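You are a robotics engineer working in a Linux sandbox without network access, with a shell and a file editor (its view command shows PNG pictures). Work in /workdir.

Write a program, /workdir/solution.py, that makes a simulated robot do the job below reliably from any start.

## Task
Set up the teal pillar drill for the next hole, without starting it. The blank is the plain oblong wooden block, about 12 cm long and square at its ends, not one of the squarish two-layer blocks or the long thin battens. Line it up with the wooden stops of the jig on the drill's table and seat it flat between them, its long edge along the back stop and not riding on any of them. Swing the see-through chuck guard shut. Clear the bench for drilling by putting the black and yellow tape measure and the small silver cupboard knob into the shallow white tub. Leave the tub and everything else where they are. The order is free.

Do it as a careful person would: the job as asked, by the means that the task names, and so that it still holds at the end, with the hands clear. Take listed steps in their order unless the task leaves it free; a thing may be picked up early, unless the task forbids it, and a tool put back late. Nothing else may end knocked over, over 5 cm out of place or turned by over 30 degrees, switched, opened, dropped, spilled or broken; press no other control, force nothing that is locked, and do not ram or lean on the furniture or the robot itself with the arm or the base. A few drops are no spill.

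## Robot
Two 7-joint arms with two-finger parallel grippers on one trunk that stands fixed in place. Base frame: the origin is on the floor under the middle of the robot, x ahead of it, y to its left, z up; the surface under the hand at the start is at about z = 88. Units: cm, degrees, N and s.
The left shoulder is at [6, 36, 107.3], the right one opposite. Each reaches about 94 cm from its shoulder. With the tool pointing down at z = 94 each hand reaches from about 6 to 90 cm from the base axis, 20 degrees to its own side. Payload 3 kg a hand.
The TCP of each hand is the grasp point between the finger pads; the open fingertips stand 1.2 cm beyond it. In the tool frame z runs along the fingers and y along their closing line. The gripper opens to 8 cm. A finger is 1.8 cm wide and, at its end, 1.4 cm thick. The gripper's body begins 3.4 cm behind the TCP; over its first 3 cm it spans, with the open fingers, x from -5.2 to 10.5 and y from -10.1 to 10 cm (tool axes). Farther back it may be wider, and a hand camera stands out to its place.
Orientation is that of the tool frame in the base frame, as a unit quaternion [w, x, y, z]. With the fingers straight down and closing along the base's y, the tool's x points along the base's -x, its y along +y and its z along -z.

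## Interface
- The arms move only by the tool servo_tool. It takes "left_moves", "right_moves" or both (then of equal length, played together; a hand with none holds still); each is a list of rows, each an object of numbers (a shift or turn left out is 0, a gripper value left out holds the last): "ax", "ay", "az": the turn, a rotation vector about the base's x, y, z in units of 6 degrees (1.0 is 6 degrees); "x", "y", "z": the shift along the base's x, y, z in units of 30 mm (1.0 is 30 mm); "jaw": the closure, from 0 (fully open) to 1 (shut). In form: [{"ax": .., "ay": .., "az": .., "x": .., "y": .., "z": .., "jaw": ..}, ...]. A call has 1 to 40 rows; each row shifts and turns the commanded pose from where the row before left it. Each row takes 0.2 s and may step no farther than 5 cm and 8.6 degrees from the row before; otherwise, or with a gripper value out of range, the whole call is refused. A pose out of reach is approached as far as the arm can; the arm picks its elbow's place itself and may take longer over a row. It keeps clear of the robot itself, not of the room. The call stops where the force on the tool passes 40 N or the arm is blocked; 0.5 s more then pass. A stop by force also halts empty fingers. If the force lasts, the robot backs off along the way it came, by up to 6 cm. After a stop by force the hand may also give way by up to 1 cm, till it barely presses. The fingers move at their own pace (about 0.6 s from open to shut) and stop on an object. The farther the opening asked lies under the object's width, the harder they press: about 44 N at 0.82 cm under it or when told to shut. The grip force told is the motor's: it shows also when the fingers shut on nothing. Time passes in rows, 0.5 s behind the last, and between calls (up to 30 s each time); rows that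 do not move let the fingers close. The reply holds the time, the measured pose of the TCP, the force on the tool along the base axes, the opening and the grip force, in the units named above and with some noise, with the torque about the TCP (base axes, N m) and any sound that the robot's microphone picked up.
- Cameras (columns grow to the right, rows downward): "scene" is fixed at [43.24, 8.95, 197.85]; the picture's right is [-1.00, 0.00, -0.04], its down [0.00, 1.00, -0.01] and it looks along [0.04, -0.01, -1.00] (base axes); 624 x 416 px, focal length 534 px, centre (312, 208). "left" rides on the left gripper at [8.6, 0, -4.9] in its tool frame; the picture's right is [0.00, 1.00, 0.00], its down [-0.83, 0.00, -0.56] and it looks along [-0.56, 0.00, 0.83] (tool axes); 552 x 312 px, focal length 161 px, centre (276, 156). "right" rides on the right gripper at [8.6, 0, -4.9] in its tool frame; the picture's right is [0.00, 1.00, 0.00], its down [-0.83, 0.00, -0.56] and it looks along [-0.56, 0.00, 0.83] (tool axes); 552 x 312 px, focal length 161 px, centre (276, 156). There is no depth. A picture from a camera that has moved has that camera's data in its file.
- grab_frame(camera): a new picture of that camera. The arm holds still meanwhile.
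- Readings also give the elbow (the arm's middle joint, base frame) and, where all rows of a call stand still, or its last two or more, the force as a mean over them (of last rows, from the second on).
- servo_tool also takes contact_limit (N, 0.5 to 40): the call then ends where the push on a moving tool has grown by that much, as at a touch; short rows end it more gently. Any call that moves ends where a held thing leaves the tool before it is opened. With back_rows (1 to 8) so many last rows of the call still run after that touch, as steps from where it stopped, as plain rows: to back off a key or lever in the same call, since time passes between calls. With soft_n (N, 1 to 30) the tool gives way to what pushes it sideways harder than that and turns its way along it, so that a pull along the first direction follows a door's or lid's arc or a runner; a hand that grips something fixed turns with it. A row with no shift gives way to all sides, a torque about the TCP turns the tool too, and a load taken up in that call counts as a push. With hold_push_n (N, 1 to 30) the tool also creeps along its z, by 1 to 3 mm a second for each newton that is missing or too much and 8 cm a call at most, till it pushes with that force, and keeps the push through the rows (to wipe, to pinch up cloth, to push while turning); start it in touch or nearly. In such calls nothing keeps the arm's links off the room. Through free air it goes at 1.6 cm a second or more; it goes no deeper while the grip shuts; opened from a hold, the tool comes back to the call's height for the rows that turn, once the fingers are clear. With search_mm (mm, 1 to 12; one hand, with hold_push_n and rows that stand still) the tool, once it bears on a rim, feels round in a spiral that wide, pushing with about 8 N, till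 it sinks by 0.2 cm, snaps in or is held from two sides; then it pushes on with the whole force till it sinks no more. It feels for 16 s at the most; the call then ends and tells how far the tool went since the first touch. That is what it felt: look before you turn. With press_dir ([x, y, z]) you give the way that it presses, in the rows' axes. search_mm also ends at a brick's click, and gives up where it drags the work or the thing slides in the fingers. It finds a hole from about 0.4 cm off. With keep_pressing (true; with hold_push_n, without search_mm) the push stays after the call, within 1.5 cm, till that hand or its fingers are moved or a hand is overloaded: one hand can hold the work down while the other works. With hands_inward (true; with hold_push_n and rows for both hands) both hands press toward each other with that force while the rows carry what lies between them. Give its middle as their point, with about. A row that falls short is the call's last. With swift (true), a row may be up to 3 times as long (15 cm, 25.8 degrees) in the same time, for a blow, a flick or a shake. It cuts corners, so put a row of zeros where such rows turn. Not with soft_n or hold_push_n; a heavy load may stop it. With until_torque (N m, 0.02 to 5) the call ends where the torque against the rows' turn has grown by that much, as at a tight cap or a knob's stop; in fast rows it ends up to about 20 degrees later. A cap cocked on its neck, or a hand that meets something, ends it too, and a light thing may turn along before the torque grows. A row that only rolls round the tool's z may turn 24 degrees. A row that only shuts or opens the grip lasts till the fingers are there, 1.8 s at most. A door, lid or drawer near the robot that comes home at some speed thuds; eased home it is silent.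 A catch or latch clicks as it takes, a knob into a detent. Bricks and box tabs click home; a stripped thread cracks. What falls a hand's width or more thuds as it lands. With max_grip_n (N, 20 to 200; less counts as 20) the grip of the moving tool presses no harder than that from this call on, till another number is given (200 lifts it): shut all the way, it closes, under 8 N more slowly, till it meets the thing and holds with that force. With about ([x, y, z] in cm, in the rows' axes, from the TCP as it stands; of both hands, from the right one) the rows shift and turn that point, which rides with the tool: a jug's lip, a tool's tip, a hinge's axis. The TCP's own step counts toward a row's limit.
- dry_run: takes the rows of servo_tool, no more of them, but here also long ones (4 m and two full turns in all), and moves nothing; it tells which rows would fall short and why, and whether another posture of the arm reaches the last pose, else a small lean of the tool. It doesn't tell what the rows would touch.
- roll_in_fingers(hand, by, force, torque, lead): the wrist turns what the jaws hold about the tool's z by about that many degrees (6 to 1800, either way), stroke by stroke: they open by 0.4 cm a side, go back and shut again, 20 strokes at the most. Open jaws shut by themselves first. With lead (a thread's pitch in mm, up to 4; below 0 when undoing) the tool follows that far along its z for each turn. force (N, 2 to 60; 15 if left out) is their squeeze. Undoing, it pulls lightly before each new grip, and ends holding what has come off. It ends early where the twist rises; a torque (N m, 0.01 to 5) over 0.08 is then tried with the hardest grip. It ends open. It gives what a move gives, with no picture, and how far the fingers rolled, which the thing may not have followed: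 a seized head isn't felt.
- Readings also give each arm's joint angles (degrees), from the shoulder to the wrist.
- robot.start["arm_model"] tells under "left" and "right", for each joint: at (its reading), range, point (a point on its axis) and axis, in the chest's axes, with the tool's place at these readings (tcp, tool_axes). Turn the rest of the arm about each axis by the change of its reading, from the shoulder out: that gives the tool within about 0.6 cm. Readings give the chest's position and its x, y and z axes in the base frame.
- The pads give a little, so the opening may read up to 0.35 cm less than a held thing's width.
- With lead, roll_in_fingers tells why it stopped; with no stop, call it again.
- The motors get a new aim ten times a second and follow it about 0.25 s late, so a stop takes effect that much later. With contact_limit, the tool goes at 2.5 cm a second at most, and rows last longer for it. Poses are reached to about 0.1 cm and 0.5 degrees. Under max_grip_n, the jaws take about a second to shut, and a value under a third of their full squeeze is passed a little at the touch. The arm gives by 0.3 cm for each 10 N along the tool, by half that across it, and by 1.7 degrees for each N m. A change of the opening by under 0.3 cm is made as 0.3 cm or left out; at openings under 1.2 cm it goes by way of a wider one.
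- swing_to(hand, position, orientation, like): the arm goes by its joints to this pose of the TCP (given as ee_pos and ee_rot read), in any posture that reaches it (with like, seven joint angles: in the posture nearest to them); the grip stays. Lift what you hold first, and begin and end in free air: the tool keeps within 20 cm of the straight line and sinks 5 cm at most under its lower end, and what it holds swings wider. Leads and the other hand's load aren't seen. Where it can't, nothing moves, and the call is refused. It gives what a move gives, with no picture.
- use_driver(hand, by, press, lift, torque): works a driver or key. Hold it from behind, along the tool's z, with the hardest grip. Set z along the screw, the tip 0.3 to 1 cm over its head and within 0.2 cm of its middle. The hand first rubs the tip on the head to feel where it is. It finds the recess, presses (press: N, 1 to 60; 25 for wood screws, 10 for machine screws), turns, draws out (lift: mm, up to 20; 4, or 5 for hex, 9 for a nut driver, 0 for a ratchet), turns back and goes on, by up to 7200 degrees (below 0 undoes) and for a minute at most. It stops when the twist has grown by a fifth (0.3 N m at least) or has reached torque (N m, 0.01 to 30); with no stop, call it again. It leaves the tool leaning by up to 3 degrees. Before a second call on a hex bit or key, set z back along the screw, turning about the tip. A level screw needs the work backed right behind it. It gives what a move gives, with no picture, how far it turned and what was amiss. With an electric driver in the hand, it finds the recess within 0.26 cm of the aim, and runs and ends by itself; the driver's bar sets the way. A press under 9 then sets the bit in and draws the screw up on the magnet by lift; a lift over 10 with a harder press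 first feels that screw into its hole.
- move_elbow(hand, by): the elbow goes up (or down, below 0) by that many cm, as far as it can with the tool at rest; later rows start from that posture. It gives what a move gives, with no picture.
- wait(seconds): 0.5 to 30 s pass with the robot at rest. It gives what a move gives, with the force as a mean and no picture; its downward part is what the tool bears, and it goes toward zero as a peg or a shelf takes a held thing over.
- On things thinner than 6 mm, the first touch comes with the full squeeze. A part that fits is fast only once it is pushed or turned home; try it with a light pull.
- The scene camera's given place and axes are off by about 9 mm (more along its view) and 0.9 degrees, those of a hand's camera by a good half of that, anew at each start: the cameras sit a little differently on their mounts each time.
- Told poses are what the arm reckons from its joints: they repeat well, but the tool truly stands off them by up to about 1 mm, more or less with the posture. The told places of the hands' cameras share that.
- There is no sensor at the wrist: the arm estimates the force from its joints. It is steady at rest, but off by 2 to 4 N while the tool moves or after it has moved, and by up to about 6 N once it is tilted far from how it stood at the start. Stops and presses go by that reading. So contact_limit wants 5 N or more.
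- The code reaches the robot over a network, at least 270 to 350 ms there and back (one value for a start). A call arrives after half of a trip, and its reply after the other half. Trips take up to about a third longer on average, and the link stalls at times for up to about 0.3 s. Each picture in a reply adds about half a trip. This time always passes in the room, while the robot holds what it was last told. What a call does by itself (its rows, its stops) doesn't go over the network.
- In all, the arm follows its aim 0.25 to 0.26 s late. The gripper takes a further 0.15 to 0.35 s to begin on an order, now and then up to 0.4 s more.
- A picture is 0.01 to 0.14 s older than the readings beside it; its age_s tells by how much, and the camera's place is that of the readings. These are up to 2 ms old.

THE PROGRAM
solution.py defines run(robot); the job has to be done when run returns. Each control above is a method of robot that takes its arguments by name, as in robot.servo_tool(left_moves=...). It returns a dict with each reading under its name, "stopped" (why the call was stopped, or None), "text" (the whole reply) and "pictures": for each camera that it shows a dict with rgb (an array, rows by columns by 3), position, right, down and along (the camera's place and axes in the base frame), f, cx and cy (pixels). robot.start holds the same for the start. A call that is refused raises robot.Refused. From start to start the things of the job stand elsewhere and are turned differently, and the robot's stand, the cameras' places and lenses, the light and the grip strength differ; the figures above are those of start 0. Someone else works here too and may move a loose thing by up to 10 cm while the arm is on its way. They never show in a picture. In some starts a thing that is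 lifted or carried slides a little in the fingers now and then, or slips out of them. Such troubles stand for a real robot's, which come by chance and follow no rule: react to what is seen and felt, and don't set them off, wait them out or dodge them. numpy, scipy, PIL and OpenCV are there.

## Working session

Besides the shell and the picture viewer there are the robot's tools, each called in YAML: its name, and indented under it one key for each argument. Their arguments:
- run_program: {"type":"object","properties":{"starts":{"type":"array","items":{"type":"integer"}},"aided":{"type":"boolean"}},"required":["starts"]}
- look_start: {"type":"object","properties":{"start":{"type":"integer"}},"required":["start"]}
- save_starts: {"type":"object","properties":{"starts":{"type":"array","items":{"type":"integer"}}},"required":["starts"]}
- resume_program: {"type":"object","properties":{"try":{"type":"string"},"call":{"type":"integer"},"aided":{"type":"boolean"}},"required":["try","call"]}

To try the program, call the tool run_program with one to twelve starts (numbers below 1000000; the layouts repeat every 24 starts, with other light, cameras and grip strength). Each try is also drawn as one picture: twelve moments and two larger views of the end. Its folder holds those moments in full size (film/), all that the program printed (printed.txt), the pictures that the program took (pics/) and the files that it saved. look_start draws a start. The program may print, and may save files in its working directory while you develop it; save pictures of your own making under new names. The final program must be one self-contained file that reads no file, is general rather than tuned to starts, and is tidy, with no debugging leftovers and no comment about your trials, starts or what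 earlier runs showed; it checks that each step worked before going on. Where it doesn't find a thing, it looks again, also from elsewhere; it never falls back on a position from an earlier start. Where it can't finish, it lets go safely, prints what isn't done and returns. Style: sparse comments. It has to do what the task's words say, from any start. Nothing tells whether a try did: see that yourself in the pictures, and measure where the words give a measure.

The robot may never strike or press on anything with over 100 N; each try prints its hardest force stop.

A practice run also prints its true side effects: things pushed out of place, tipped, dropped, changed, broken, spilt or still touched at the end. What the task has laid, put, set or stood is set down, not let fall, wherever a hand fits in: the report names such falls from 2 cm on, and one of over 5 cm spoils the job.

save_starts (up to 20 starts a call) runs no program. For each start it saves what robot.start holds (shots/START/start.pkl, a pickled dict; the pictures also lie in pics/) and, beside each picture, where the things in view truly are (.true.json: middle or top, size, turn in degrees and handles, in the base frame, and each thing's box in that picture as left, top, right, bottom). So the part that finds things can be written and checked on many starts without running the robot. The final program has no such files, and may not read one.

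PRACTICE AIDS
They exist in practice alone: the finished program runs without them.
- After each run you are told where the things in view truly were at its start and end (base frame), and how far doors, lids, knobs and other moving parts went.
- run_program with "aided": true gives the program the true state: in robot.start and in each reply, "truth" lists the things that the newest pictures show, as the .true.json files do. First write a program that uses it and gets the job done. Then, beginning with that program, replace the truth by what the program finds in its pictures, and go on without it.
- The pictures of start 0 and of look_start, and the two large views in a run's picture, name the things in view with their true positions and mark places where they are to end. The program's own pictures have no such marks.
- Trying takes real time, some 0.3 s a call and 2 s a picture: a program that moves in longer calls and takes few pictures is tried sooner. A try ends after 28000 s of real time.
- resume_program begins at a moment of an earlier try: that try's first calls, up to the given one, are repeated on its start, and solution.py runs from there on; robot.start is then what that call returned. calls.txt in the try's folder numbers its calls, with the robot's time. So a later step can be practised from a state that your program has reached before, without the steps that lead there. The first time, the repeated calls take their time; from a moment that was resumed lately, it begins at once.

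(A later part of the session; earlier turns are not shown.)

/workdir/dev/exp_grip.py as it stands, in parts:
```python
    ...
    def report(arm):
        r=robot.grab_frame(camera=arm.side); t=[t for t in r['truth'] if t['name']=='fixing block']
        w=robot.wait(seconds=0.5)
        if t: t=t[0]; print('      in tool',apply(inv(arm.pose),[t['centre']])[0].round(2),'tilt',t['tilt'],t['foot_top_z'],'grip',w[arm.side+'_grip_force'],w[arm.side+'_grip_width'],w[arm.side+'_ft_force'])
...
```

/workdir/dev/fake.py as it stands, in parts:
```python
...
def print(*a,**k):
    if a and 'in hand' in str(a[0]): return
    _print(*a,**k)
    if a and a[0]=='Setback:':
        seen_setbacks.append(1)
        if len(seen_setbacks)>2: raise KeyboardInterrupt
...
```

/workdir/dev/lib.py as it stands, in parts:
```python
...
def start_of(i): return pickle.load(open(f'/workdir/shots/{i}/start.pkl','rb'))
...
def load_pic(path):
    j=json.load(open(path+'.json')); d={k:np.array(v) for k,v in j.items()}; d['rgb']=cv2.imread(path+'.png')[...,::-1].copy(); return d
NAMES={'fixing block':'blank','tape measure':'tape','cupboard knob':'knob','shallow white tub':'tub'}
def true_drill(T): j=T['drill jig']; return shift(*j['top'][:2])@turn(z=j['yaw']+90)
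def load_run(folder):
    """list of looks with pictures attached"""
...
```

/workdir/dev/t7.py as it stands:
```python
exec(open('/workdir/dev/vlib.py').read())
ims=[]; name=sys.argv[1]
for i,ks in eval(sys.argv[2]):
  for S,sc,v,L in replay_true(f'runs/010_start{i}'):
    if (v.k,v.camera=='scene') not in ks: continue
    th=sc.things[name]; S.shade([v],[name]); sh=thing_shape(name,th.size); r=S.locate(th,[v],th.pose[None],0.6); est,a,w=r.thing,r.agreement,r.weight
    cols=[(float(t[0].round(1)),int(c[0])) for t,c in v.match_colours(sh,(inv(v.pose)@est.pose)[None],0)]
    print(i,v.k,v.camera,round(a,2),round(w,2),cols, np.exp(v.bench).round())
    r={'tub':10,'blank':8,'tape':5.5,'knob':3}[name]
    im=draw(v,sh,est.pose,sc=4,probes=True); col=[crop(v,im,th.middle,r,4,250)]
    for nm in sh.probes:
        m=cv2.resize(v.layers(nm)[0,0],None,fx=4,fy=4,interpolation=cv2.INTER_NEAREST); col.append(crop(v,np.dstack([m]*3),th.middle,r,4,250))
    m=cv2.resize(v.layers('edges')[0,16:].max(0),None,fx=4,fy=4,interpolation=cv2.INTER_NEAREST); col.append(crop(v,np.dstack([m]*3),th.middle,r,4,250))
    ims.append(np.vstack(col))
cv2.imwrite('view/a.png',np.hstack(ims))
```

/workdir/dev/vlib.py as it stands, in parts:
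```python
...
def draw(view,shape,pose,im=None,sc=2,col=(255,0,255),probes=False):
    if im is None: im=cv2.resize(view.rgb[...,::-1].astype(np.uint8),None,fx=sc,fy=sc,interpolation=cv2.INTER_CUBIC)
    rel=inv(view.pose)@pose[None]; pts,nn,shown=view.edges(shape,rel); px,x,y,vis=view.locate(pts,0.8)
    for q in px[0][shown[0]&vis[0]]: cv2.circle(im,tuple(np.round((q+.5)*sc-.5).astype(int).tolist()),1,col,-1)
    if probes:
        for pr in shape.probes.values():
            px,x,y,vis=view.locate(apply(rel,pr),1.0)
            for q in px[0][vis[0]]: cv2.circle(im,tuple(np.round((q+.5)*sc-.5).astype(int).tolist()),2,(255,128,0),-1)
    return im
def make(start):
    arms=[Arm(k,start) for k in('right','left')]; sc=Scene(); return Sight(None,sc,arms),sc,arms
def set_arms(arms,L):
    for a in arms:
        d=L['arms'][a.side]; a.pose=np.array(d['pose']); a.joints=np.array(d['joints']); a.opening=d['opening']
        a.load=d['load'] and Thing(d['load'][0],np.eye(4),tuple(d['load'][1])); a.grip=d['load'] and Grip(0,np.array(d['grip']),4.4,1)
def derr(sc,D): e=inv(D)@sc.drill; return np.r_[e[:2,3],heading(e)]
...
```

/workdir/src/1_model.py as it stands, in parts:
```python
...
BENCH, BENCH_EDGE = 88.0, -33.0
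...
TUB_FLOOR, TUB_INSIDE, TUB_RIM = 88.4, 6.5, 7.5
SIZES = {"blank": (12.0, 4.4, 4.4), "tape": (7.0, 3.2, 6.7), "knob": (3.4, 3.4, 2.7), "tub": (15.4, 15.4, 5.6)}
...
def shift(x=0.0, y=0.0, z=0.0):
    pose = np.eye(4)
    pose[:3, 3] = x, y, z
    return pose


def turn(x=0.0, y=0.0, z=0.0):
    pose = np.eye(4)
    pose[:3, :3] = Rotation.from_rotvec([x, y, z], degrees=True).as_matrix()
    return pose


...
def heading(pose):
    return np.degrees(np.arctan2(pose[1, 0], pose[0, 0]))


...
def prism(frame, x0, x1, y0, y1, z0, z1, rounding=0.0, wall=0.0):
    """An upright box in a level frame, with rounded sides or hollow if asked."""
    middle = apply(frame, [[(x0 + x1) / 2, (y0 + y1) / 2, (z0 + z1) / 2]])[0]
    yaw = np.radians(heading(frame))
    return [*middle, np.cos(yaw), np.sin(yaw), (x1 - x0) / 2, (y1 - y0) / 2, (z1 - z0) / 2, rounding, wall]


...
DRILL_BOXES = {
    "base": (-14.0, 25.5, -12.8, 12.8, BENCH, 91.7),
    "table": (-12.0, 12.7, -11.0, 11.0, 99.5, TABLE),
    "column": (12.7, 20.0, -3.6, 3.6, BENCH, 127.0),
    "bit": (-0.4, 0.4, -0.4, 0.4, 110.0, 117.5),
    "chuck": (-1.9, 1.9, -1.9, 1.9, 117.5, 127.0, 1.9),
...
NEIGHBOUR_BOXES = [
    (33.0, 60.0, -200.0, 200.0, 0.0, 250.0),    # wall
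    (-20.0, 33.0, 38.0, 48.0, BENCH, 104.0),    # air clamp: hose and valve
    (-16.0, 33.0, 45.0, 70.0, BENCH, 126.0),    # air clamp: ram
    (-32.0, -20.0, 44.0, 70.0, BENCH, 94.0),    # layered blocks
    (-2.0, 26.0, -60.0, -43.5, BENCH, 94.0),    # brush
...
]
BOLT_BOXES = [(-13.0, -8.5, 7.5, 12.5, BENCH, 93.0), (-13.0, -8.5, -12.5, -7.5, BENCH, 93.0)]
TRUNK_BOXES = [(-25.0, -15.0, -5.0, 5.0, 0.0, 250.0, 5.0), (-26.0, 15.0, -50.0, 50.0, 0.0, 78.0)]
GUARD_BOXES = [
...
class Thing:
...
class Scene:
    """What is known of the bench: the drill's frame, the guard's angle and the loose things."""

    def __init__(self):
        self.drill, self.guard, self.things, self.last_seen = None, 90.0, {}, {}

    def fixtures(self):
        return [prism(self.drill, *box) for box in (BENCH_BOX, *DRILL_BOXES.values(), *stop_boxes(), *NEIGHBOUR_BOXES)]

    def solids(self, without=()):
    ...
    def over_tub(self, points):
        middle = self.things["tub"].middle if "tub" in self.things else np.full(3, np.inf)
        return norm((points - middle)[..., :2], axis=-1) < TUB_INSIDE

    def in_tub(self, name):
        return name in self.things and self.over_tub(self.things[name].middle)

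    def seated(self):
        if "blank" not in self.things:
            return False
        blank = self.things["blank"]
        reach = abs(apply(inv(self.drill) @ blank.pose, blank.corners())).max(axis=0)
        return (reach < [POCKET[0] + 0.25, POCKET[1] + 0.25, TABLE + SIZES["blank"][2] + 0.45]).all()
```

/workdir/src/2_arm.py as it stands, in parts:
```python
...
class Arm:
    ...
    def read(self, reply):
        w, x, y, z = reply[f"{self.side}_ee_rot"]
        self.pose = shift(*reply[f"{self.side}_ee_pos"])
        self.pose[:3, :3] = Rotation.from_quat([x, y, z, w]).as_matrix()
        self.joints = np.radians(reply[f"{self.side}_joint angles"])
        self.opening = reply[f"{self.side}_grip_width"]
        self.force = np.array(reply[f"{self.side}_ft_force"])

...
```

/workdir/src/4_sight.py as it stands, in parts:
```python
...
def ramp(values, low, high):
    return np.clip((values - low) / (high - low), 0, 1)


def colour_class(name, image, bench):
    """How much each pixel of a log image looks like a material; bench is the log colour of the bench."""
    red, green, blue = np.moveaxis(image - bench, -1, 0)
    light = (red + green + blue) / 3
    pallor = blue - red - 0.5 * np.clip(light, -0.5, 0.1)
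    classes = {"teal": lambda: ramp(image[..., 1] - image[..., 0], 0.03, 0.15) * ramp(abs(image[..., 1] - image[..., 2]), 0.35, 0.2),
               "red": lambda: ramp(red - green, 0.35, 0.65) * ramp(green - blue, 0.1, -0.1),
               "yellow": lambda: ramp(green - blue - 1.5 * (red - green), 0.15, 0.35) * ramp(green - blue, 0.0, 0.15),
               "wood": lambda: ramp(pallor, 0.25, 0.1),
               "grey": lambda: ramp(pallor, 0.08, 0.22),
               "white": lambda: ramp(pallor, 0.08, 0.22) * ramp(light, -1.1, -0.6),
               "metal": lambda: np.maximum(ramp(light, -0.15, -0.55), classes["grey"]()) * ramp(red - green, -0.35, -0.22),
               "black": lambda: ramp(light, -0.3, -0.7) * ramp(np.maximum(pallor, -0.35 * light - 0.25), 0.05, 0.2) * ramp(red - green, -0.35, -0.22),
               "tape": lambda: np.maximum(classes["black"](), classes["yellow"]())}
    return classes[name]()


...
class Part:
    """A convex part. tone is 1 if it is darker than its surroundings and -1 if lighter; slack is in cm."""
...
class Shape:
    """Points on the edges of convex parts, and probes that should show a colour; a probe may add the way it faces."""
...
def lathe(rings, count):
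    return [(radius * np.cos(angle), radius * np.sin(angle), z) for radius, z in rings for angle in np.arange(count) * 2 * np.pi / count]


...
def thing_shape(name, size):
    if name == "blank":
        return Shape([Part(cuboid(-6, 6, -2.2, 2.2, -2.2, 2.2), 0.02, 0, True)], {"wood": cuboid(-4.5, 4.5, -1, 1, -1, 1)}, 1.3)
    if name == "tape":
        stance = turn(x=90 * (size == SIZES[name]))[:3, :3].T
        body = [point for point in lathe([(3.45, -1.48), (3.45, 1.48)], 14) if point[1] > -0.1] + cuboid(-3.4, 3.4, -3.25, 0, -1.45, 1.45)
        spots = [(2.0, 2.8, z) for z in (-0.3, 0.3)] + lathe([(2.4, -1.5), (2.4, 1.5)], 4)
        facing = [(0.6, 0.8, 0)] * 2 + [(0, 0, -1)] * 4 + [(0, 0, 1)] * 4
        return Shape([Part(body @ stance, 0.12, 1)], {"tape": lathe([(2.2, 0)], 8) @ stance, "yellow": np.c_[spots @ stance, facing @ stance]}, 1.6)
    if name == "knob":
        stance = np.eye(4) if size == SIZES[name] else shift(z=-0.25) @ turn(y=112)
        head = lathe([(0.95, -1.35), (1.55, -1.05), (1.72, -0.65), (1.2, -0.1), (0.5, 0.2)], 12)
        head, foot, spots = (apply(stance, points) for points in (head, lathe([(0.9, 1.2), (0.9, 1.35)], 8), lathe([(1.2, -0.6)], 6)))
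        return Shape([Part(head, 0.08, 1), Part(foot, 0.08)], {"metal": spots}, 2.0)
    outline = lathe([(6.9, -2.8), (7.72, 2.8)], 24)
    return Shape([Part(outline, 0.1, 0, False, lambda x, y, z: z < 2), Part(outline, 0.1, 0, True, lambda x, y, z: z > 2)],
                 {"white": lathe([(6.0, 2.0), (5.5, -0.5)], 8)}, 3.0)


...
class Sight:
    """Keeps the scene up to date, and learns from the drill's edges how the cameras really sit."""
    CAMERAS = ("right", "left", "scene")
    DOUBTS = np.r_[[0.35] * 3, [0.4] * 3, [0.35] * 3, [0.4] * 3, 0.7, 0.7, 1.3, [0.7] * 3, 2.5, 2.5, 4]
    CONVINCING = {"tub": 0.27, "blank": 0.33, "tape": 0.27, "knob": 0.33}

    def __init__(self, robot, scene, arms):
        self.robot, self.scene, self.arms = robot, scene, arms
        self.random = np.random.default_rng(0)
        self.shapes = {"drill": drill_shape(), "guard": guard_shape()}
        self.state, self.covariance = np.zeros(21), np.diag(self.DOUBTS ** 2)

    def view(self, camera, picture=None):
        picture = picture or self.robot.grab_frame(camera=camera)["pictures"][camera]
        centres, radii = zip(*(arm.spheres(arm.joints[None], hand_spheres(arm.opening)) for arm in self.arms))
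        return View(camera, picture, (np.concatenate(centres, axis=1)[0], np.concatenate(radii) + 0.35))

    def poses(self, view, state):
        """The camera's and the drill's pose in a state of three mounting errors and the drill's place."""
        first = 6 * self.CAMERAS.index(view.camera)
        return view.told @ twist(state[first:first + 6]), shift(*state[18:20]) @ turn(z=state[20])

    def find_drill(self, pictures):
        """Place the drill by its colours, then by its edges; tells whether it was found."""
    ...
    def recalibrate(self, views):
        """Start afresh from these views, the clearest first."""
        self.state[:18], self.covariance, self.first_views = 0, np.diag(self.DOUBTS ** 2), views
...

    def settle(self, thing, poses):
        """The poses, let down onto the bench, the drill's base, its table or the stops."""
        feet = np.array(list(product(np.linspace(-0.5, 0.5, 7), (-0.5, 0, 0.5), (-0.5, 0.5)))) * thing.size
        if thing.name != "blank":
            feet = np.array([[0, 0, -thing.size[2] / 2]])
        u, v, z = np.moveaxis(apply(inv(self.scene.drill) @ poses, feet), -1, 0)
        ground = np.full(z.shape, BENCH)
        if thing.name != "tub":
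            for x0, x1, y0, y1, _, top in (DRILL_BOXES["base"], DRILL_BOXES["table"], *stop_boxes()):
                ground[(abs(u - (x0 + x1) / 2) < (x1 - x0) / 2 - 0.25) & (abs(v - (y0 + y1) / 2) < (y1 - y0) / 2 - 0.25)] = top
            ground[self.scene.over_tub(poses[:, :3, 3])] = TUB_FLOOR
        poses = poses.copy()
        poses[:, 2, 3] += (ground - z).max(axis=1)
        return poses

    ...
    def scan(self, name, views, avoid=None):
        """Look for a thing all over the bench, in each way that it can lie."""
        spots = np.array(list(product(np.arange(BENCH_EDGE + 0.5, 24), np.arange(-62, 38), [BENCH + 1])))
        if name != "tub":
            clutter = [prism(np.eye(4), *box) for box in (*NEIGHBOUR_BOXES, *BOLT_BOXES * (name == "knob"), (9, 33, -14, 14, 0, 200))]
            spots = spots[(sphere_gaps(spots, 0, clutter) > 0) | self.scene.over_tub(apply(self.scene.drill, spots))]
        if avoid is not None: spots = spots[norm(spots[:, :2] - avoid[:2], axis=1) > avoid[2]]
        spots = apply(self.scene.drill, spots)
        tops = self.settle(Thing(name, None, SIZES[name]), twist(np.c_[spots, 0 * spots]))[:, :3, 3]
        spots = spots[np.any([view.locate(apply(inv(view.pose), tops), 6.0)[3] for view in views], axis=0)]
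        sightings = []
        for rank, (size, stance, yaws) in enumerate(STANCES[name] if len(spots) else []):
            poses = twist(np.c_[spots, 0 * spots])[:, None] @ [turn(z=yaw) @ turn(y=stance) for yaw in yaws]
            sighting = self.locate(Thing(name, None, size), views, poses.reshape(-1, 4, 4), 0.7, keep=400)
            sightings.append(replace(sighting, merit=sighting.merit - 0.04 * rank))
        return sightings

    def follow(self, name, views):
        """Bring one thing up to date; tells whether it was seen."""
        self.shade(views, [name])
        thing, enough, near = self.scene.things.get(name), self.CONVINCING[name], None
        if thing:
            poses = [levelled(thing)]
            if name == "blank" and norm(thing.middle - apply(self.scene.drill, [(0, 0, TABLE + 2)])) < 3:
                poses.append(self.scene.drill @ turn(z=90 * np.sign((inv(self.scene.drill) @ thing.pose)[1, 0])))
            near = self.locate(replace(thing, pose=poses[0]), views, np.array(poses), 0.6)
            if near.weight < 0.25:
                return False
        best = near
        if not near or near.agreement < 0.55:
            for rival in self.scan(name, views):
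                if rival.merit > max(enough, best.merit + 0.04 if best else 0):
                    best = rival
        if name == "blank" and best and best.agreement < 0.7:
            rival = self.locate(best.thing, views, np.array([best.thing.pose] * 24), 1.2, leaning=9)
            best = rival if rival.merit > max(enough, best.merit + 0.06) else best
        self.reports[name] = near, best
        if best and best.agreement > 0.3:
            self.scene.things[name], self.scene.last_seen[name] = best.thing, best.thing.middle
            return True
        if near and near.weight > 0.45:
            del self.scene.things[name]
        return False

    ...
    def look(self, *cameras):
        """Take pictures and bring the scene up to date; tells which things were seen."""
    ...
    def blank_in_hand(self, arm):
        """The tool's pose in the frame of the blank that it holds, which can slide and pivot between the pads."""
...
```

View /workdir/view/a.png

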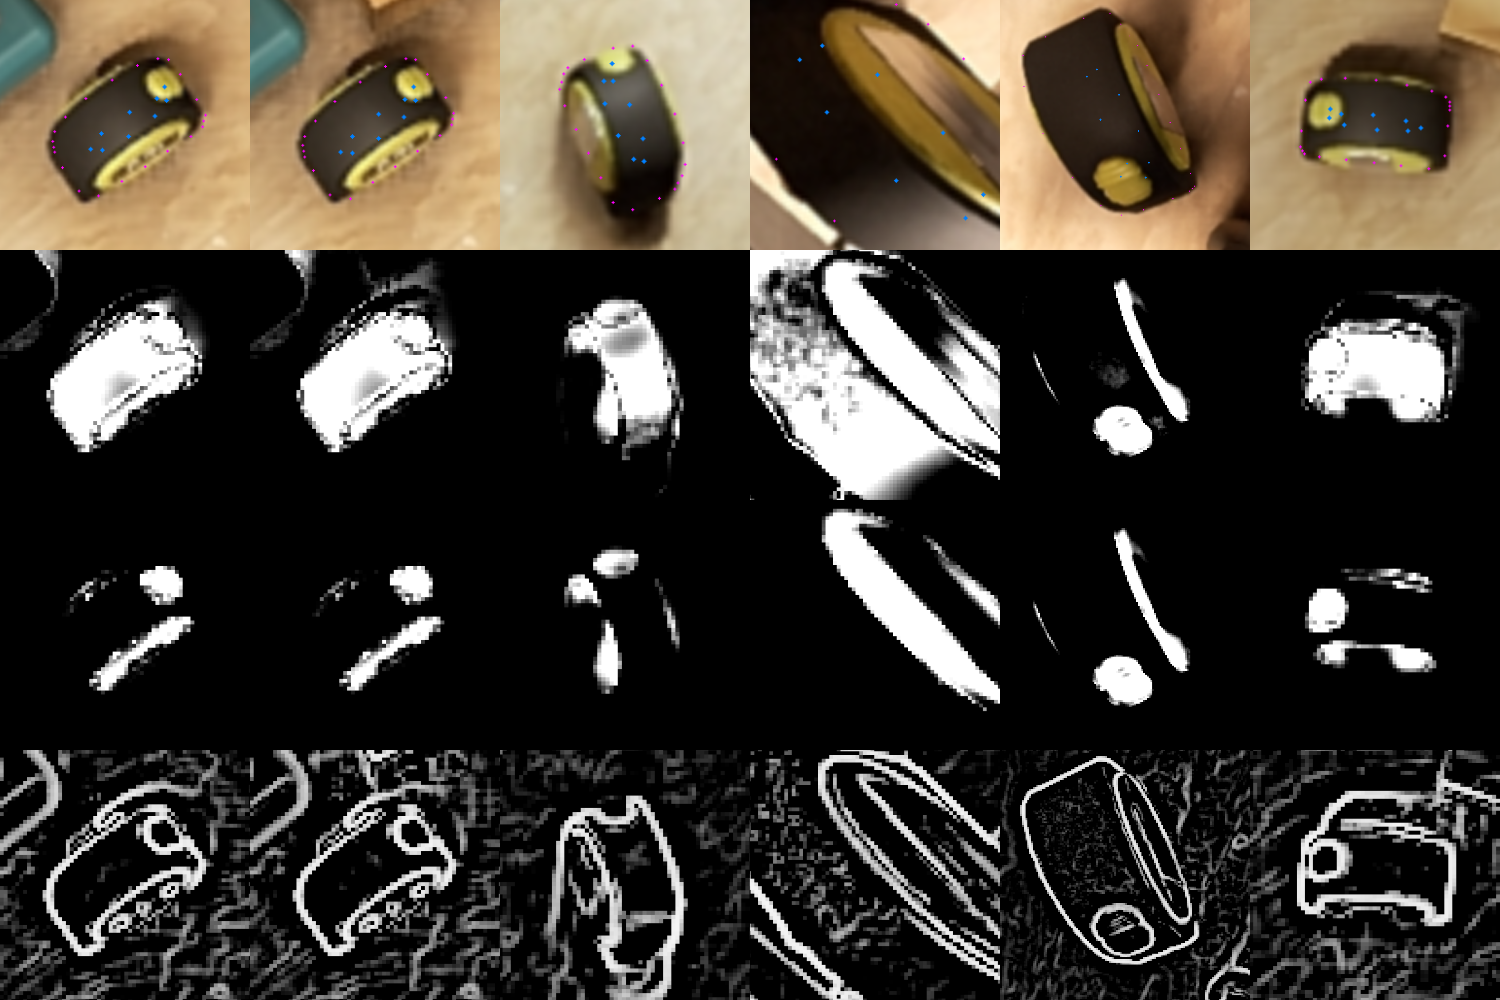

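```bash
cd /workdir && sed -i 's/view.locate(apply(rel,pr),1.0)/view.locate(apply(rel,pr[:,:3]),1.0)/' dev/vlib.py && sed -i "s/    m=cv2.resize(v.layers('edges').*$//" dev/t7.py && OMP_NUM_THREADS=1 python dev/t7.py tape "[(5,[(6,1),(16,1),(1,1)]),(2,[(25,0),(28,0)])]"
```

```text
5 1 scene 0.22 0.74 [(6.1, 8), (0.6, 2)] [226. 197. 153.]
5 6 scene 0.16 0.46 [(4.8, 8), (0.5, 2)] [216. 184. 138.]
5 16 scene 0.17 0.32 [(4.7, 8), (0.6, 2)] [221. 190. 144.]
2 25 left 0.31 0.36 [(7.0, 8), (1.0, 1)] [190. 164. 119.]
2 28 left 0.41 0.86 [(5.0, 8), (3.0, 4)] [215. 196. 152.]
```

View /workdir/view/a.png

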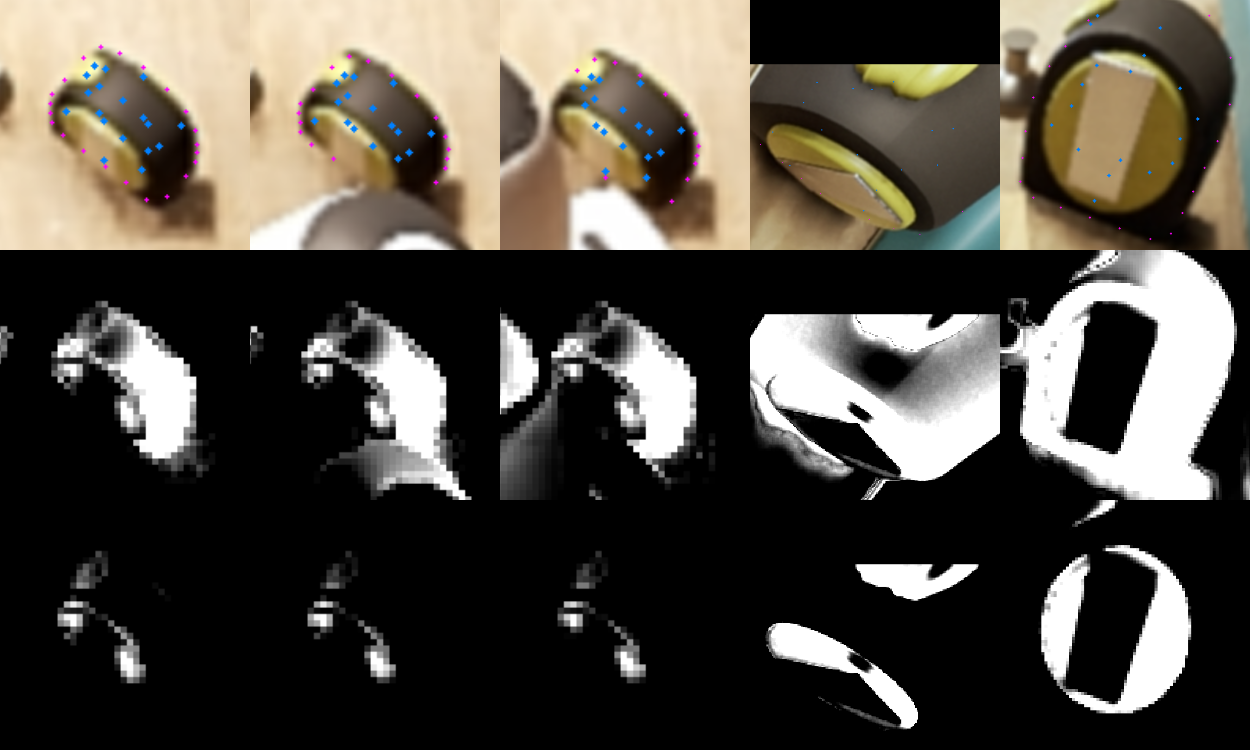

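```bash
cd /workdir && python - <<'EOF'
p='/workdir/src/4_sight.py'; s=open(p).read()
s=s.replace('ramp(green - blue - 1.5 * (red - green), 0.15, 0.35) * ramp(green - blue, 0.0, 0.15)','ramp(green - blue - 1.5 * (red - green), 0.1, 0.25) * ramp(green - blue, -0.15, 0.0)')
s=s.replace('"black": lambda: ramp(light, -0.3, -0.7)','"black": lambda: ramp(light, -0.2, -0.55)')
a=s.index('        spots = [(2.0, 2.8, z)'); b=s.index('    if name == "knob":\n        stance')
s=s[:a]+'''        band = [(3.2 * x, 3.2 * y, 0, x, y, 0) for x, y, _ in lathe([(1, 0)], 16)[:9]]
        discs = [(x, y, 1.5 * side, 0, 0, side) for x in (-2.1, 2.1) for y in (-0.6, 0.9) for side in (-1, 1)]
        button = [(2.1, 2.8, z, 0.5, 0.85, 0) for z in (-0.3, 0.3)]
        both = block_diag(stance, stance)
        return Shape([Part(body @ stance, 0.12, 1)], {"tape": (band + discs) @ both, "yellow": (button + discs) @ both}, 1.6)
'''+s[b:]
s=s.replace('''CONVINCING = {"tub": 0.27, "blank": 0.33, "tape": 0.27, "knob": 0.33}''','''CONVINCING = {"tub": 0.33, "blank": 0.44, "tape": 0.31, "knob": 0.39}''')
s=s.replace('''            clutter = [prism(np.eye(4), *box) for box in (*NEIGHBOUR_BOXES, *BOLT_BOXES * (name == "knob"), (9, 33, -14, 14, 0, 200))]
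''','''            boxes = [*NEIGHBOUR_BOXES, (9, 33, -14, 14, 0, 200) if name == "blank" else DRILL_BOXES["base"]]
            clutter = [prism(np.eye(4), *box) for box in boxes]
''')
s=s.replace('''            ground[self.scene.over_tub(poses[:, :3, 3])] = TUB_FLOOR
''','''            ground[self.scene.over_tub(poses[:, :3, 3])] = TUB_FLOOR
        ground[u.mean(axis=1) < BENCH_EDGE] = 0
''')
s=s.replace('''            self.scene.things[name], self.scene.last_seen[name] = best.thing, best.thing.middle
            return True
        if near and near.weight > 0.45:
            del self.scene.things[name]
''','''            self.scene.things[name] = best.thing
            self.scene.lost.discard(name)
            return True
        if near and near.weight > 0.45:
            self.scene.lost.add(name)
''')
s=s.replace('''            if near.weight < 0.25:
                return False
        best = near
''','''            if near.weight < 0.25 and name not in self.scene.lost:
                return False
        best = near if near and near.weight >= 0.25 else None
''').replace('''        if not near or near.agreement < 0.55:''','''        if not best or best.agreement < 0.55:''')
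open(p,'w').write(s)
p='/workdir/src/1_model.py'; s=open(p).read()
s=s.replace('''BOLT_BOXES = [(-13.0, -8.5, 7.5, 12.5, BENCH, 93.0), (-13.0, -8.5, -12.5, -7.5, BENCH, 93.0)]
''','')
s=s.replace('''self.things, self.last_seen = None, 90.0, {}, {}
''','''self.things, self.lost = None, 90.0, {}, set(SIZES)
''').replace('''the guard's angle and the loose things."""''','''the guard's angle, the loose things and which are lost."""''')
s=s.replace('''return name in self.things and self.over_tub''','''return name in self.things and name not in self.lost and self.over_tub''').replace('''if "blank" not in self.things:
            return False''','''if "blank" not in self.things or "blank" in self.lost:
            return False''')
open(p,'w').write(s)
EOF
cat > dev/replay.py <<'EOF'
"""replay logged looks through Sight: python dev/replay.py [-v] run..."""
exec(open('/workdir/dev/vlib.py').read())
verbose='-v' in sys.argv
class Feed:
    def grab_frame(s,camera): return {'pictures':{camera:load_pic(s.L['files'][camera])}}
for run in [a for a in sys.argv[1:] if a[0]!='-']:
    i=int(run.split('start')[1]); S,sc,arms=make(start_of(i%24)); S.robot=F=Feed(); looks=load_run(run); D=None; close=[]; t0=time.time()
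    print('=====',run)
    for k,L in enumerate(looks):
        before={a.side:(a.load,a.grip,a.pose) for a in arms}; set_arms(arms,L); F.L=L; T=L['T']; t=time.time()
        if 'drill jig' in T: D=true_drill(T)
        for a in arms:
            load,grip,pose=before[a.side]
            if a.load: sc.things.pop(a.load.name,None)
            elif load and load.name not in [b.load.name for b in arms if b.load]:
                n=[m for m in NAMES if NAMES[m]==load.name][0]; tt=next(K['T'][n] for K in looks[k:] if n in K['T'])
                sc.things[load.name]=Thing(load.name,shift(*(np.array(tt['centre'])+[.2,-.2,0]))@turn(z=tt['yaw']+2),load.size)
        if L['kind']=='begin':
            ok=S.find_drill({c:load_pic(f) for c,f in L['files'].items()}); print('drill',ok,round(S.report),derr(sc,D),[round(v.report[0],2) for v in S.first_views]); continue
        if L['kind']=='hand':
            arm=[a for a in arms if a.load][0]; g=S.blank_in_hand(arm); P=arm.pose@inv(g); tt=T['fixing block']
            e=(inv(sc.drill)@P)[:3,3]-(inv(D)@shift(*tt['centre']))[:3,3]
            print(k,'hand share %.2f'%S.reports['hand'][0],'step',S.reports['hand'][1],'err',e,'yaw %.1f'%((heading(P)-tt['yaw']+90)%180-90),'tilt %.1f/%d'%(np.degrees(np.arccos(P[2,2])),tt['tilt']),'drill',derr(sc,D),f'{time.time()-t:.1f}s'); continue
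        cams=list(L['files'])
        if k in (2,3):
            close.append(S.view(cams[0]))
            if k==3: S.recalibrate(close+S.first_views); print('recal',derr(sc,D),[(round(v.report[0],2),round(v.report[1])) for v in S.first_views]); s3=S.state.copy()
        seen=S.look(*cams); line=''; bad=False
        for n,m in NAMES.items():
            if m in [a.load.name for a in arms if a.load]: continue
            if m not in sc.things or m in sc.lost: line+=f' | {m} LOST'; bad=True; continue
            if n not in T or m not in seen: continue
            P=sc.things[m].pose; e=norm(P[:3,3]-T[n]['centre']); dy=(heading(P)-T[n]['yaw']+90)%180-90 if m in('blank','tape') else 0
            near,best=S.reports[m]; line+=f" | {m} a{best.agreement:.2f} w{best.weight:.1f} e{e:.1f}"+(f" y{dy:.0f}" if dy else '')+('*' if best is not near else '')
            if (e>.7 and k>2) or e>2 or abs(dy)>7 or abs(P[2,2])<.995: bad=True; line+=f' BAD {sc.things[m].size} {(inv(sc.drill)@P)[:3,3]} {P[2,2]:.3f}'
            if m=='blank' and sc.seated()!=(abs(T[n]['centre'][2]-104.2)<.15): bad=True; line+=' SEAT?'
        if 'chuck guard' in T and abs(T['chuck guard']['now']-sc.guard)>3: bad=True; line+=f" GUARD {sc.guard} true {T['chuck guard']['now']} {np.round(S.reports['guard'],2)}"
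        if bad or verbose: print(k,''.join(c[0] for c in cams),line,f'{time.time()-t:.1f}s')
    print('state change since survey',(S.state-s3)[:12],'drill',derr(sc,D),f'{time.time()-t0:.0f}s')
EOF
export OMP_NUM_THREADS=1; (python dev/replay.py runs/010_start{2,3,5} > /tmp/a.txt 2>&1 & python dev/replay.py runs/010_start{7,11,14} > /tmp/b.txt 2>&1; wait); cat /tmp/a.txt /tmp/b.txt
```

```text
===== runs/010_start2
drill True 39 [-0.24  0.33  0.34] [np.float64(0.92), np.float64(0.99), np.float64(0.75)]
1 s  | blank a0.84 w0.9 e0.8 y0* BAD (12.0, 4.4, 4.4) [-14.27 -22.63  90.78] 0.973 | tape a0.60 w0.5 e0.2 y3* | knob LOST | tub a0.79 w0.9 e0.2* 3.2s
2 ls  | blank a0.67 w1.4 e0.3 y-0 | tape a0.63 w1.0 e0.3 y1 | knob LOST | tub a0.84 w1.1 e0.2 3.1s
recal [-0.05  0.35  0.28] [(np.float64(0.99), 1), (np.float64(0.52), 0), (np.float64(0.86), 1), (np.float64(1.0), 2), (np.float64(0.75), 2)]
14 ls  | tape a0.47 w0.3 e0.3 y11 BAD (7.0, 3.2, 6.7) [-19.5   -5.6   91.35] 1.000 | tub a0.77 w0.9 e0.4 3.1s
15 ls  | tape a0.43 w0.4 e0.1 y15 BAD (7.0, 3.2, 6.7) [-19.47  -5.83  91.35] 1.000 | tub a0.77 w0.9 e0.4 2.8s
16 ls  | tape a0.43 w0.4 e0.1 y15 BAD (7.0, 3.2, 6.7) [-19.49  -5.83  91.35] 1.000 | tub a0.77 w0.9 e0.4 2.6s
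17 ls  | tape a0.44 w0.3 e0.3 y14 BAD (7.0, 3.2, 6.7) [-19.7   -5.63  91.35] 1.000 | tub a0.77 w0.9 e0.4 2.8s
18 ls  | tape a0.45 w0.4 e0.3 y17 BAD (7.0, 3.2, 6.7) [-19.81  -5.71  91.35] 1.000 | tub a0.76 w0.9 e0.4 2.6s
25 ls  | tape a0.49 w0.4 e0.2 y16 BAD (7.0, 3.2, 6.7) [-19.52  -5.75  91.35] 1.000 | tub a0.86 w0.9 e0.2 2.6s
29 hand share 0.96 step [ 0.19 -0.01 -0.13 -0.01 -0.12  0.13] err [-0.07 -0.1  -0.05] yaw -0.1 tilt 0.2/0 drill [0.02 0.28 0.22] 0.3s
30 hand share 1.00 step [ 0.2  -0.01 -0.04  0.   -0.06  0.08] err [ 0.   -0.1  -0.14] yaw 0.4 tilt 0.1/0 drill [0.   0.26 0.21] 0.3s
31 hand share 0.81 step [ 0.14  0.07  0.03 -0.01  1.75 -0.02] err [-0.14 -0.1   0.03] yaw -0.0 tilt 1.5/0 drill [0.   0.26 0.19] 0.3s
32 hand share 0.93 step [ 0.12  0.1  -0.09 -0.03  0.24  0.2 ] err [-0.07 -0.14 -0.06] yaw 0.1 tilt 0.1/0 drill [-0.    0.26  0.19] 0.3s
state change since survey [-0.02  0.01  0.01  0.01 -0.05  0.08 -0.23  0.04  0.11  0.05  0.17  0.3 ] drill [0.01 0.22 0.17] 65s
===== runs/010_start3
drill True 48 [ 0.06 -0.44 -0.3 ] [np.float64(0.99), np.float64(1.0), np.float64(0.88)]
recal [-0.05  0.06 -0.08] [(np.float64(0.88), 0), (np.float64(0.9), 4), (np.float64(0.99), 3), (np.float64(1.0), 3), (np.float64(0.92), 1)]
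10 hand share 1.00 step [ 0.19 -0.    0.03 -0.03 -0.7   0.04] err [-0.02  0.04 -0.09] yaw 0.2 tilt 0.6/0 drill [0.   0.12 0.06] 0.3s
11 hand share 1.00 step [ 0.23  0.03 -0.2  -0.01 -0.16 -0.07] err [-0.01  0.09 -0.16] yaw -0.4 tilt 0.3/0 drill [0.   0.12 0.05] 0.3s
12 hand share 0.89 step [ 0.14  0.02 -0.05 -0.01  0.59 -0.07] err [-0.08  0.03 -0.09] yaw 0.1 tilt 0.3/0 drill [0.   0.12 0.04] 0.3s
13 hand share 1.00 step [ 0.13  0.1  -0.1  -0.03  0.46  0.04] err [-0.08  0.01 -0.06] yaw -0.2 tilt 0.4/0 drill [0.01 0.11 0.01] 0.3s
22 r  | tape a0.81 w0.8 e0.1 y1 | knob a0.47 w0.8 e2.0 BAD (3.2, 3.4, 3.2) [  2.33 -30.68  90.  ] 1.000 | tub a0.81 w0.7 e0.1 0.9s
23 ls  | blank a0.74 w0.7 e0.4 y0 | tape a0.89 w0.8 e0.2 y2 | knob a0.57 w0.5 e0.4 | tub a0.90 w0.9 e0.1 GUARD 5.0 true 0.0 [ 5.    0.33 -0.13  0.98] 1.0s
state change since survey [-0.09 -0.19 -0.03 -0.16 -0.05 -0.26 -0.03  0.04  0.01  0.1  -0.01 -0.15] drill [-0.01  0.12  0.07] 29s
===== runs/010_start5
drill True 46 [-0.22  0.07  0.1 ] [np.float64(0.96), np.float64(0.98), np.float64(0.99)]
recal [-0.06 -0.05  0.14] [(np.float64(0.98), 1), (np.float64(0.99), 7), (np.float64(0.96), 2), (np.float64(1.0), 1), (np.float64(0.99), 4)]
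9 hand share 1.00 step [ 0.08 -0.19 -0.03  0.01  0.12  0.01] err [-0.08 -0.05 -0.06] yaw 0.0 tilt 0.2/0 drill [-0.06  0.02  0.15] 0.3s
10 hand share 1.00 step [ 0.05 -0.08 -0.08 -0.02 -0.02  0.07] err [-0.   -0.07 -0.07] yaw 0.0 tilt 0.2/1 drill [-0.06  0.    0.12] 0.3s
11 hand share 1.00 step [ 0.07 -0.08 -0.1  -0.01 -0.04 -0.05] err [-0.06 -0.01 -0.11] yaw 0.3 tilt 0.4/0 drill [-0.06 -0.01  0.07] 0.3s
12 hand share 1.00 step [ 0.05 -0.07 -0.09 -0.01 -0.11  0.  ] err [-0.04 -0.05 -0.07] yaw -0.2 tilt 0.3/0 drill [-0.05 -0.02  0.04] 0.3s
state change since survey [-0.06  0.02  0.04  0.07  0.07  0.12 -0.05  0.07  0.11  0.02  0.01  0.04] drill [-0.04 -0.03  0.02] 34s
===== runs/010_start7
drill True 46 [ 0.37 -0.06 -0.24] [np.float64(0.95), np.float64(0.99), np.float64(0.88)]
recal [0.12 0.18 0.01] [(np.float64(0.95), 2), (np.float64(0.98), 3), (np.float64(0.99), 2), (np.float64(1.0), 1), (np.float64(0.94), 4)]
10 hand share 0.93 step [ 0.15 -0.23 -0.05 -0.    0.07  0.07] err [ 0.05  0.02 -0.1 ] yaw 0.1 tilt 0.2/0 drill [ 0.15  0.07 -0.01] 0.5s
11 hand share 0.96 step [ 0.17 -0.16 -0.21 -0.02  0.46 -0.08] err [ 0.01  0.1  -0.11] yaw 0.0 tilt 0.2/0 drill [ 0.14  0.05 -0.03] 0.3s
12 hand share 0.85 step [-0.24 -0.06  0.24  0.02  0.18  0.01] err [-0.04 -0.23  0.17] yaw -0.2 tilt 0.2/0 drill [ 0.14  0.05 -0.03] 0.3s
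13 hand share 1.00 step [ 0.11 -0.18 -0.13  0.04  0.39  0.01] err [-0.    0.03 -0.09] yaw 0.2 tilt 0.3/0 drill [ 0.14  0.04 -0.04] 0.3s
23 ls  | blank a0.86 w0.9 e0.1 y1 | tape a0.81 w0.8 e0.2 y0 | knob a0.80 w0.8 e0.2 | tub a0.90 w0.9 e0.1 GUARD 5.0 true 0.0 [ 5.    0.18 -0.11  0.58] 1.0s
state change since survey [-0.08 -0.14 -0.02 -0.08 -0.05  0.05 -0.1  -0.11 -0.06 -0.11 -0.02 -0.02] drill [ 0.13  0.05 -0.  ] 39s
===== runs/010_start11
drill True 43 [-0.62 -0.12 -0.16] [np.float64(0.97), np.float64(0.79), np.float64(0.93)]
recal [0.06 0.18 0.12] [(np.float64(1.0), 1), (np.float64(0.93), 4), (np.float64(0.73), 2), (np.float64(0.95), 3), (np.float64(0.93), 6)]
3 ls  | blank a0.68 w0.9 e1.2 y0* BAD (12.0, 4.4, 4.4) [  0.71 -22.25  90.2 ] 1.000 | tape a0.50 w1.6 e1.1 y1 BAD (7.0, 3.2, 6.7) [-19.26 -13.47  91.35] 1.000 | knob a0.76 w0.9 e1.4 BAD (3.4, 3.4, 2.7) [-30.27 -11.07  89.35] 1.000 | tub a0.84 w0.6 e1.5 BAD (15.4, 15.4, 5.6) [  3.36 -38.67  90.8 ] 1.000 GUARD 86.0 true 90.0 [86.    0.32  0.01  0.81] 7.4s
4 rs  | blank a0.73 w1.2 e0.1 y0 | tape a0.56 w1.0 e1.5 y-2 BAD (7.0, 3.2, 6.7) [-19.35 -13.85  91.35] 1.000 | knob a0.87 w0.8 e1.4 BAD (3.4, 3.4, 2.7) [-30.25 -11.09  89.35] 1.000 | tub a0.93 w0.3 e0.1 GUARD 86.0 true 90.0 [86.    0.34  0.34  0.83] 1.3s
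5 r  | blank a0.83 w0.5 e0.1 y-1* GUARD 86.0 true 90.0 [86. -0. -0.  0.] 0.7s
6 rs  | blank a0.57 w1.0 e0.2 y1 | tape a0.56 w1.0 e1.4 y-2 BAD (7.0, 3.2, 6.7) [-19.36 -13.84  91.35] 1.000 | knob a0.86 w0.8 e1.4 BAD (3.4, 3.4, 2.7) [-30.25 -11.08  89.35] 1.000 | tub a0.94 w0.3 e0.1 GUARD 86.0 true 90.0 [86.    0.31  0.31  0.83] 1.2s
7 rs  | blank a0.65 w1.3 e0.1 y1 | tape a0.52 w1.7 e1.3 y1 BAD (7.0, 3.2, 6.7) [-19.27 -13.64  91.35] 1.000 | knob a0.86 w0.8 e1.4 BAD (3.4, 3.4, 2.7) [-30.29 -11.05  89.35] 1.000 | tub a0.84 w0.7 e0.1 GUARD 86.0 true 90.0 [86.    0.31  0.31  0.83] 3.0s
8 r  | blank a0.92 w0.9 e0.2 y1 | tape a0.61 w0.4 e0.3 y-1 | tub a0.82 w0.5 e0.2 GUARD 86.0 true 90.0 [86. -0. -0.  0.] 0.4s
9 rs  | tape a0.65 w0.9 e1.3 y1 BAD (7.0, 3.2, 6.7) [-19.32 -13.74  91.35] 1.000 | knob a0.58 w1.6 e1.2 BAD (3.4, 3.4, 2.7) [-30.2  -10.89  89.35] 1.000 | tub a0.86 w0.4 e1.4 BAD (15.4, 15.4, 5.6) [  3.31 -38.61  90.8 ] 1.000 GUARD 86.0 true 90.0 [86.    0.29  0.29  0.83] 0.9s
10 r  | blank a0.86 w0.9 e0.1 y0 | tape a0.35 w0.5 e1.3 y11 BAD (7.0, 3.2, 6.7) [-19.49 -13.66  91.35] 1.000 | knob a0.76 w0.8 e0.5 GUARD 86.0 true 90.0 [86. -0. -0.  0.] 0.9s
11 rs  | blank a0.75 w1.8 e1.5 y1* BAD (12.0, 4.4, 4.4) [-13.53 -23.32  90.97] 0.934 | tape a0.53 w1.7 e1.1 y4 BAD (7.0, 3.2, 6.7) [-19.33 -13.52  91.35] 1.000 | knob a0.53 w1.6 e1.4 BAD (3.4, 3.4, 2.7) [-30.19 -11.05  89.35] 1.000 | tub a0.76 w1.2 e1.4 BAD (15.4, 15.4, 5.6) [  3.36 -38.58  90.8 ] 1.000 GUARD 86.0 true 90.0 [86.    0.29  0.29  0.83] 4.7s
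12 r  | blank a0.90 w0.9 e0.4 y1 | tape a0.62 w0.9 e0.1 y-0 | knob a0.72 w0.8 e0.2 GUARD 86.0 true 90.0 [86. -0. -0.  0.] 0.3s
13 hand share 0.89 step [ 0.3  -0.16 -0.01 -0.01  0.04 -0.05] err [-0.1   0.05 -0.04] yaw -0.0 tilt 0.1/0 drill [0.06 0.24 0.1 ] 0.3s
14 hand share 0.96 step [ 0.25  0.03 -0.04  0.01 -0.18 -0.06] err [-0.04  0.04 -0.03] yaw -0.1 tilt 0.3/0 drill [0.06 0.24 0.11] 0.3s
15 hand share 0.85 step [ 0.16  0.06  0.24 -0.02  0.83  0.  ] err [-0.09 -0.11  0.12] yaw 0.0 tilt 0.7/0 drill [0.06 0.25 0.11] 0.3s
16 hand share 1.00 step [ 0.29 -0.04 -0.15 -0.01  0.27  0.07] err [-0.07  0.02 -0.06] yaw -0.0 tilt 0.2/0 drill [0.05 0.25 0.12] 0.2s
17 r  | blank a0.83 w0.9 e0.3 y0 | tape a0.76 w0.4 e0.3 y-5 | knob a0.64 w0.8 e0.2 GUARD 86.0 true 90.0 [86. -0. -0.  0.] 0.4s
18 rs  | blank a0.77 w0.6 e1.5 y1 BAD (12.0, 4.4, 4.4) [ -0.36  -1.03 105.35] 1.000 SEAT? | tape a0.61 w0.9 e0.2 y-2 | knob a0.68 w0.8 e0.2 | tub a0.75 w1.3 e1.4 BAD (15.4, 15.4, 5.6) [  3.37 -38.61  90.8 ] 1.000 GUARD 86.0 true 90.0 [86.    0.29  0.29  0.83] 1.0s
19 r  | tape a0.75 w0.3 e0.6 y-5 | knob a0.57 w0.8 e0.3 GUARD 86.0 true 90.0 [86. -0. -0.  0.] 0.4s
20 rs  | blank a0.77 w0.6 e1.5 y1 BAD (12.0, 4.4, 4.4) [ -0.36  -1.04 105.35] 1.000 SEAT? | tape a0.66 w0.8 e1.3 y0 BAD (7.0, 3.2, 6.7) [-19.34 -13.73  91.35] 1.000 | tub a0.61 w0.8 e1.3 BAD (15.4, 15.4, 5.6) [  3.24 -38.54  90.8 ] 1.000 GUARD 86.0 true 90.0 [86.    0.29  0.29  0.83] 0.9s
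21 r  | knob a0.61 w0.8 e0.1 | tub a0.56 w0.5 e0.1 GUARD 86.0 true 90.0 [86. -0. -0.  0.] 0.3s
22 rs  | blank a0.77 w0.7 e1.5 y1 BAD (12.0, 4.4, 4.4) [ -0.36  -1.03 105.35] 1.000 SEAT? | tape a0.56 w1.5 e1.3 y1 BAD (7.0, 3.2, 6.7) [-19.42 -13.7   91.35] 1.000 | knob a0.84 w0.7 e1.1 BAD (3.4, 3.4, 2.7) [  5.2  -35.87  89.75] 1.000 | tub a0.93 w0.6 e1.4 BAD (15.4, 15.4, 5.6) [  3.34 -38.61  90.8 ] 1.000 GUARD 86.0 true 90.0 [86.    0.26  0.26  0.83] 0.9s
23 r  | tape a0.80 w0.8 e0.3 y1 GUARD 86.0 true 90.0 [86. -0. -0.  0.] 0.3s
24 rs  | blank a0.77 w0.6 e1.5 y1 BAD (12.0, 4.4, 4.4) [ -0.37  -1.03 105.35] 1.000 SEAT? | knob a0.61 w1.2 e1.4 BAD (3.4, 3.4, 2.7) [  5.37 -36.09  89.75] 1.000 | tub a0.61 w1.0 e1.1 BAD (15.4, 15.4, 5.6) [  3.37 -38.31  90.8 ] 1.000 GUARD 86.0 true 90.0 [86.    0.26  0.26  0.83] 0.8s
25 r  | tape a0.83 w0.6 e0.2 y1 | knob a0.75 w0.7 e0.3 | tub a0.91 w0.9 e0.1 GUARD 86.0 true 90.0 [86. -0. -0.  0.] 0.4s
26 ls  | blank a0.56 w0.7 e1.2 y-1 BAD (12.0, 4.4, 4.4) [  0.05  -0.74 105.35] 1.000 SEAT? | tape a0.83 w0.8 e1.3 y-2 BAD (7.0, 3.2, 6.7) [  2.96 -40.    91.75] 1.000 | knob a0.77 w0.7 e1.2 BAD (3.4, 3.4, 2.7) [  5.17 -35.91  89.75] 1.000 | tub a0.90 w0.9 e1.5 BAD (15.4, 15.4, 5.6) [  3.29 -38.64  90.8 ] 1.000 GUARD 7.0 true 0.0 [ 7.    0.24 -0.13  1.08] 0.9s
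27 s  | tape a0.83 w0.8 e1.3 y-2 BAD (7.0, 3.2, 6.7) [  2.9  -39.99  91.75] 1.000 | knob a0.77 w0.7 e1.2 BAD (3.4, 3.4, 2.7) [  5.16 -35.91  89.75] 1.000 | tub a0.91 w0.9 e1.5 BAD (15.4, 15.4, 5.6) [  3.3  -38.64  90.8 ] 1.000 0.5s
state change since survey [ 0.02  0.06  0.01  0.11  0.03  0.17 -0.1  -0.   -0.08 -0.04  0.14  0.09] drill [0.05 0.21 0.06] 36s
===== runs/010_start14
drill True 40 [ 0.13 -0.14 -0.18] [np.float64(0.88), np.float64(0.91), np.float64(0.84)]
1 s  | blank a0.78 w0.9 e0.2 y-1* | tape a0.57 w0.8 e0.2 y1* | knob a0.75 w0.7 e0.3* | tub a0.83 w0.6 e0.3* GUARD 94.0 true 90.0 [94.    0.42  0.18  0.58] 2.6s
2 rs  | blank a0.76 w1.3 e0.2 y0 | tape a0.63 w1.6 e0.4 y-2 | knob a0.75 w0.7 e0.4 | tub a0.57 w0.6 e0.3 GUARD 94.0 true 90.0 [94.    0.47  0.47  1.09] 1.3s
recal [ 0.06 -0.    0.12] [(np.float64(0.99), 4), (np.float64(0.99), 12), (np.float64(0.86), 1), (np.float64(0.91), 5), (np.float64(0.89), 2)]
9 ls  | tape a0.58 w0.8 e0.3 y-1 | knob a0.74 w0.8 e0.2 | tub a0.85 w0.6 e0.3 GUARD 100.0 true 96.5 [99.    0.32  0.31  0.58] 1.1s
25 ls  | tape a0.59 w0.8 e0.2 y-1 | knob a0.77 w0.7 e0.1 | tub a0.87 w0.6 e0.3 GUARD 100.0 true 96.8 [100.     0.33   0.28   0.58] 0.9s
26 ls  | tape a0.57 w0.8 e0.1 y2 | knob a0.77 w0.7 e0.1 | tub a0.85 w0.6 e0.3 GUARD 100.0 true 96.3 [100.     0.34   0.34   0.58] 0.9s
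27 l  | blank a0.89 w0.9 e0.2 y-0 | tape a0.89 w0.4 e0.1 y-1 GUARD 100.0 true 93.3 [100.  -0.  -0.   0.] 0.4s
29 l  | blank a0.91 w0.9 e0.2 y-0 GUARD 96.0 true 92.7 [96. -0. -0.  0.] 0.4s
30 ls  | tape a0.61 w1.2 e0.2 y3 | knob a0.70 w1.5 e0.1 | tub a0.87 w0.6 e0.3 GUARD 96.0 true 92.7 [96.    0.36  0.36  0.58] 0.9s
31 l  | blank a0.89 w0.9 e0.2 y0 | tape a0.88 w0.7 e0.4 y3 | knob a0.86 w0.8 e0.3 GUARD 96.0 true 92.7 [96. -0. -0.  0.] 0.4s
32 ls  | blank a0.81 w1.3 e0.1 y0 | tape a0.64 w1.4 e0.1 y-0 | knob a0.69 w1.5 e0.1 | tub a0.79 w0.6 e0.3 GUARD 96.0 true 92.7 [90.    0.27  0.27  0.58] 1.0s
33 l  | blank a0.82 w0.9 e0.0 y0 | tape a0.90 w0.5 e0.1 y0 | knob a0.79 w0.8 e0.3 GUARD 96.0 true 92.7 [96. -0. -0.  0.] 0.4s
34 hand share 1.00 step [ 0.02  0.1  -0.13  0.   -0.41  0.13] err [ 0.   -0.01 -0.19] yaw 0.1 tilt 0.7/0 drill [0.08 0.02 0.06] 0.3s
35 hand share 1.00 step [-0.    0.05 -0.08  0.02 -0.42  0.16] err [ 0.01  0.   -0.09] yaw 0.0 tilt 0.1/1 drill [0.07 0.02 0.07] 0.3s
36 hand share 1.00 step [ 0.    0.04 -0.22 -0.02  0.14  0.16] err [-0.04 -0.03 -0.17] yaw 0.0 tilt 0.0/0 drill [0.07 0.02 0.06] 0.3s
37 hand share 1.00 step [ 0.03  0.02 -0.11  0.01 -0.13  0.1 ] err [-0.06 -0.05 -0.12] yaw 0.1 tilt 0.3/0 drill [0.07 0.02 0.06] 0.3s
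38 l  | blank a0.84 w0.9 e0.1 y0 | tape a0.88 w0.6 e0.1 y0 | knob a0.80 w0.8 e0.2 | tub a0.71 w0.9 e0.2 GUARD 96.0 true 92.7 [96. -0. -0.  0.] 0.4s
state change since survey [-0.05  0.01  0.01  0.04  0.04  0.02 -0.08  0.12  0.1   0.15  0.1   0.07] drill [0.07 0.03 0.04] 43s
```

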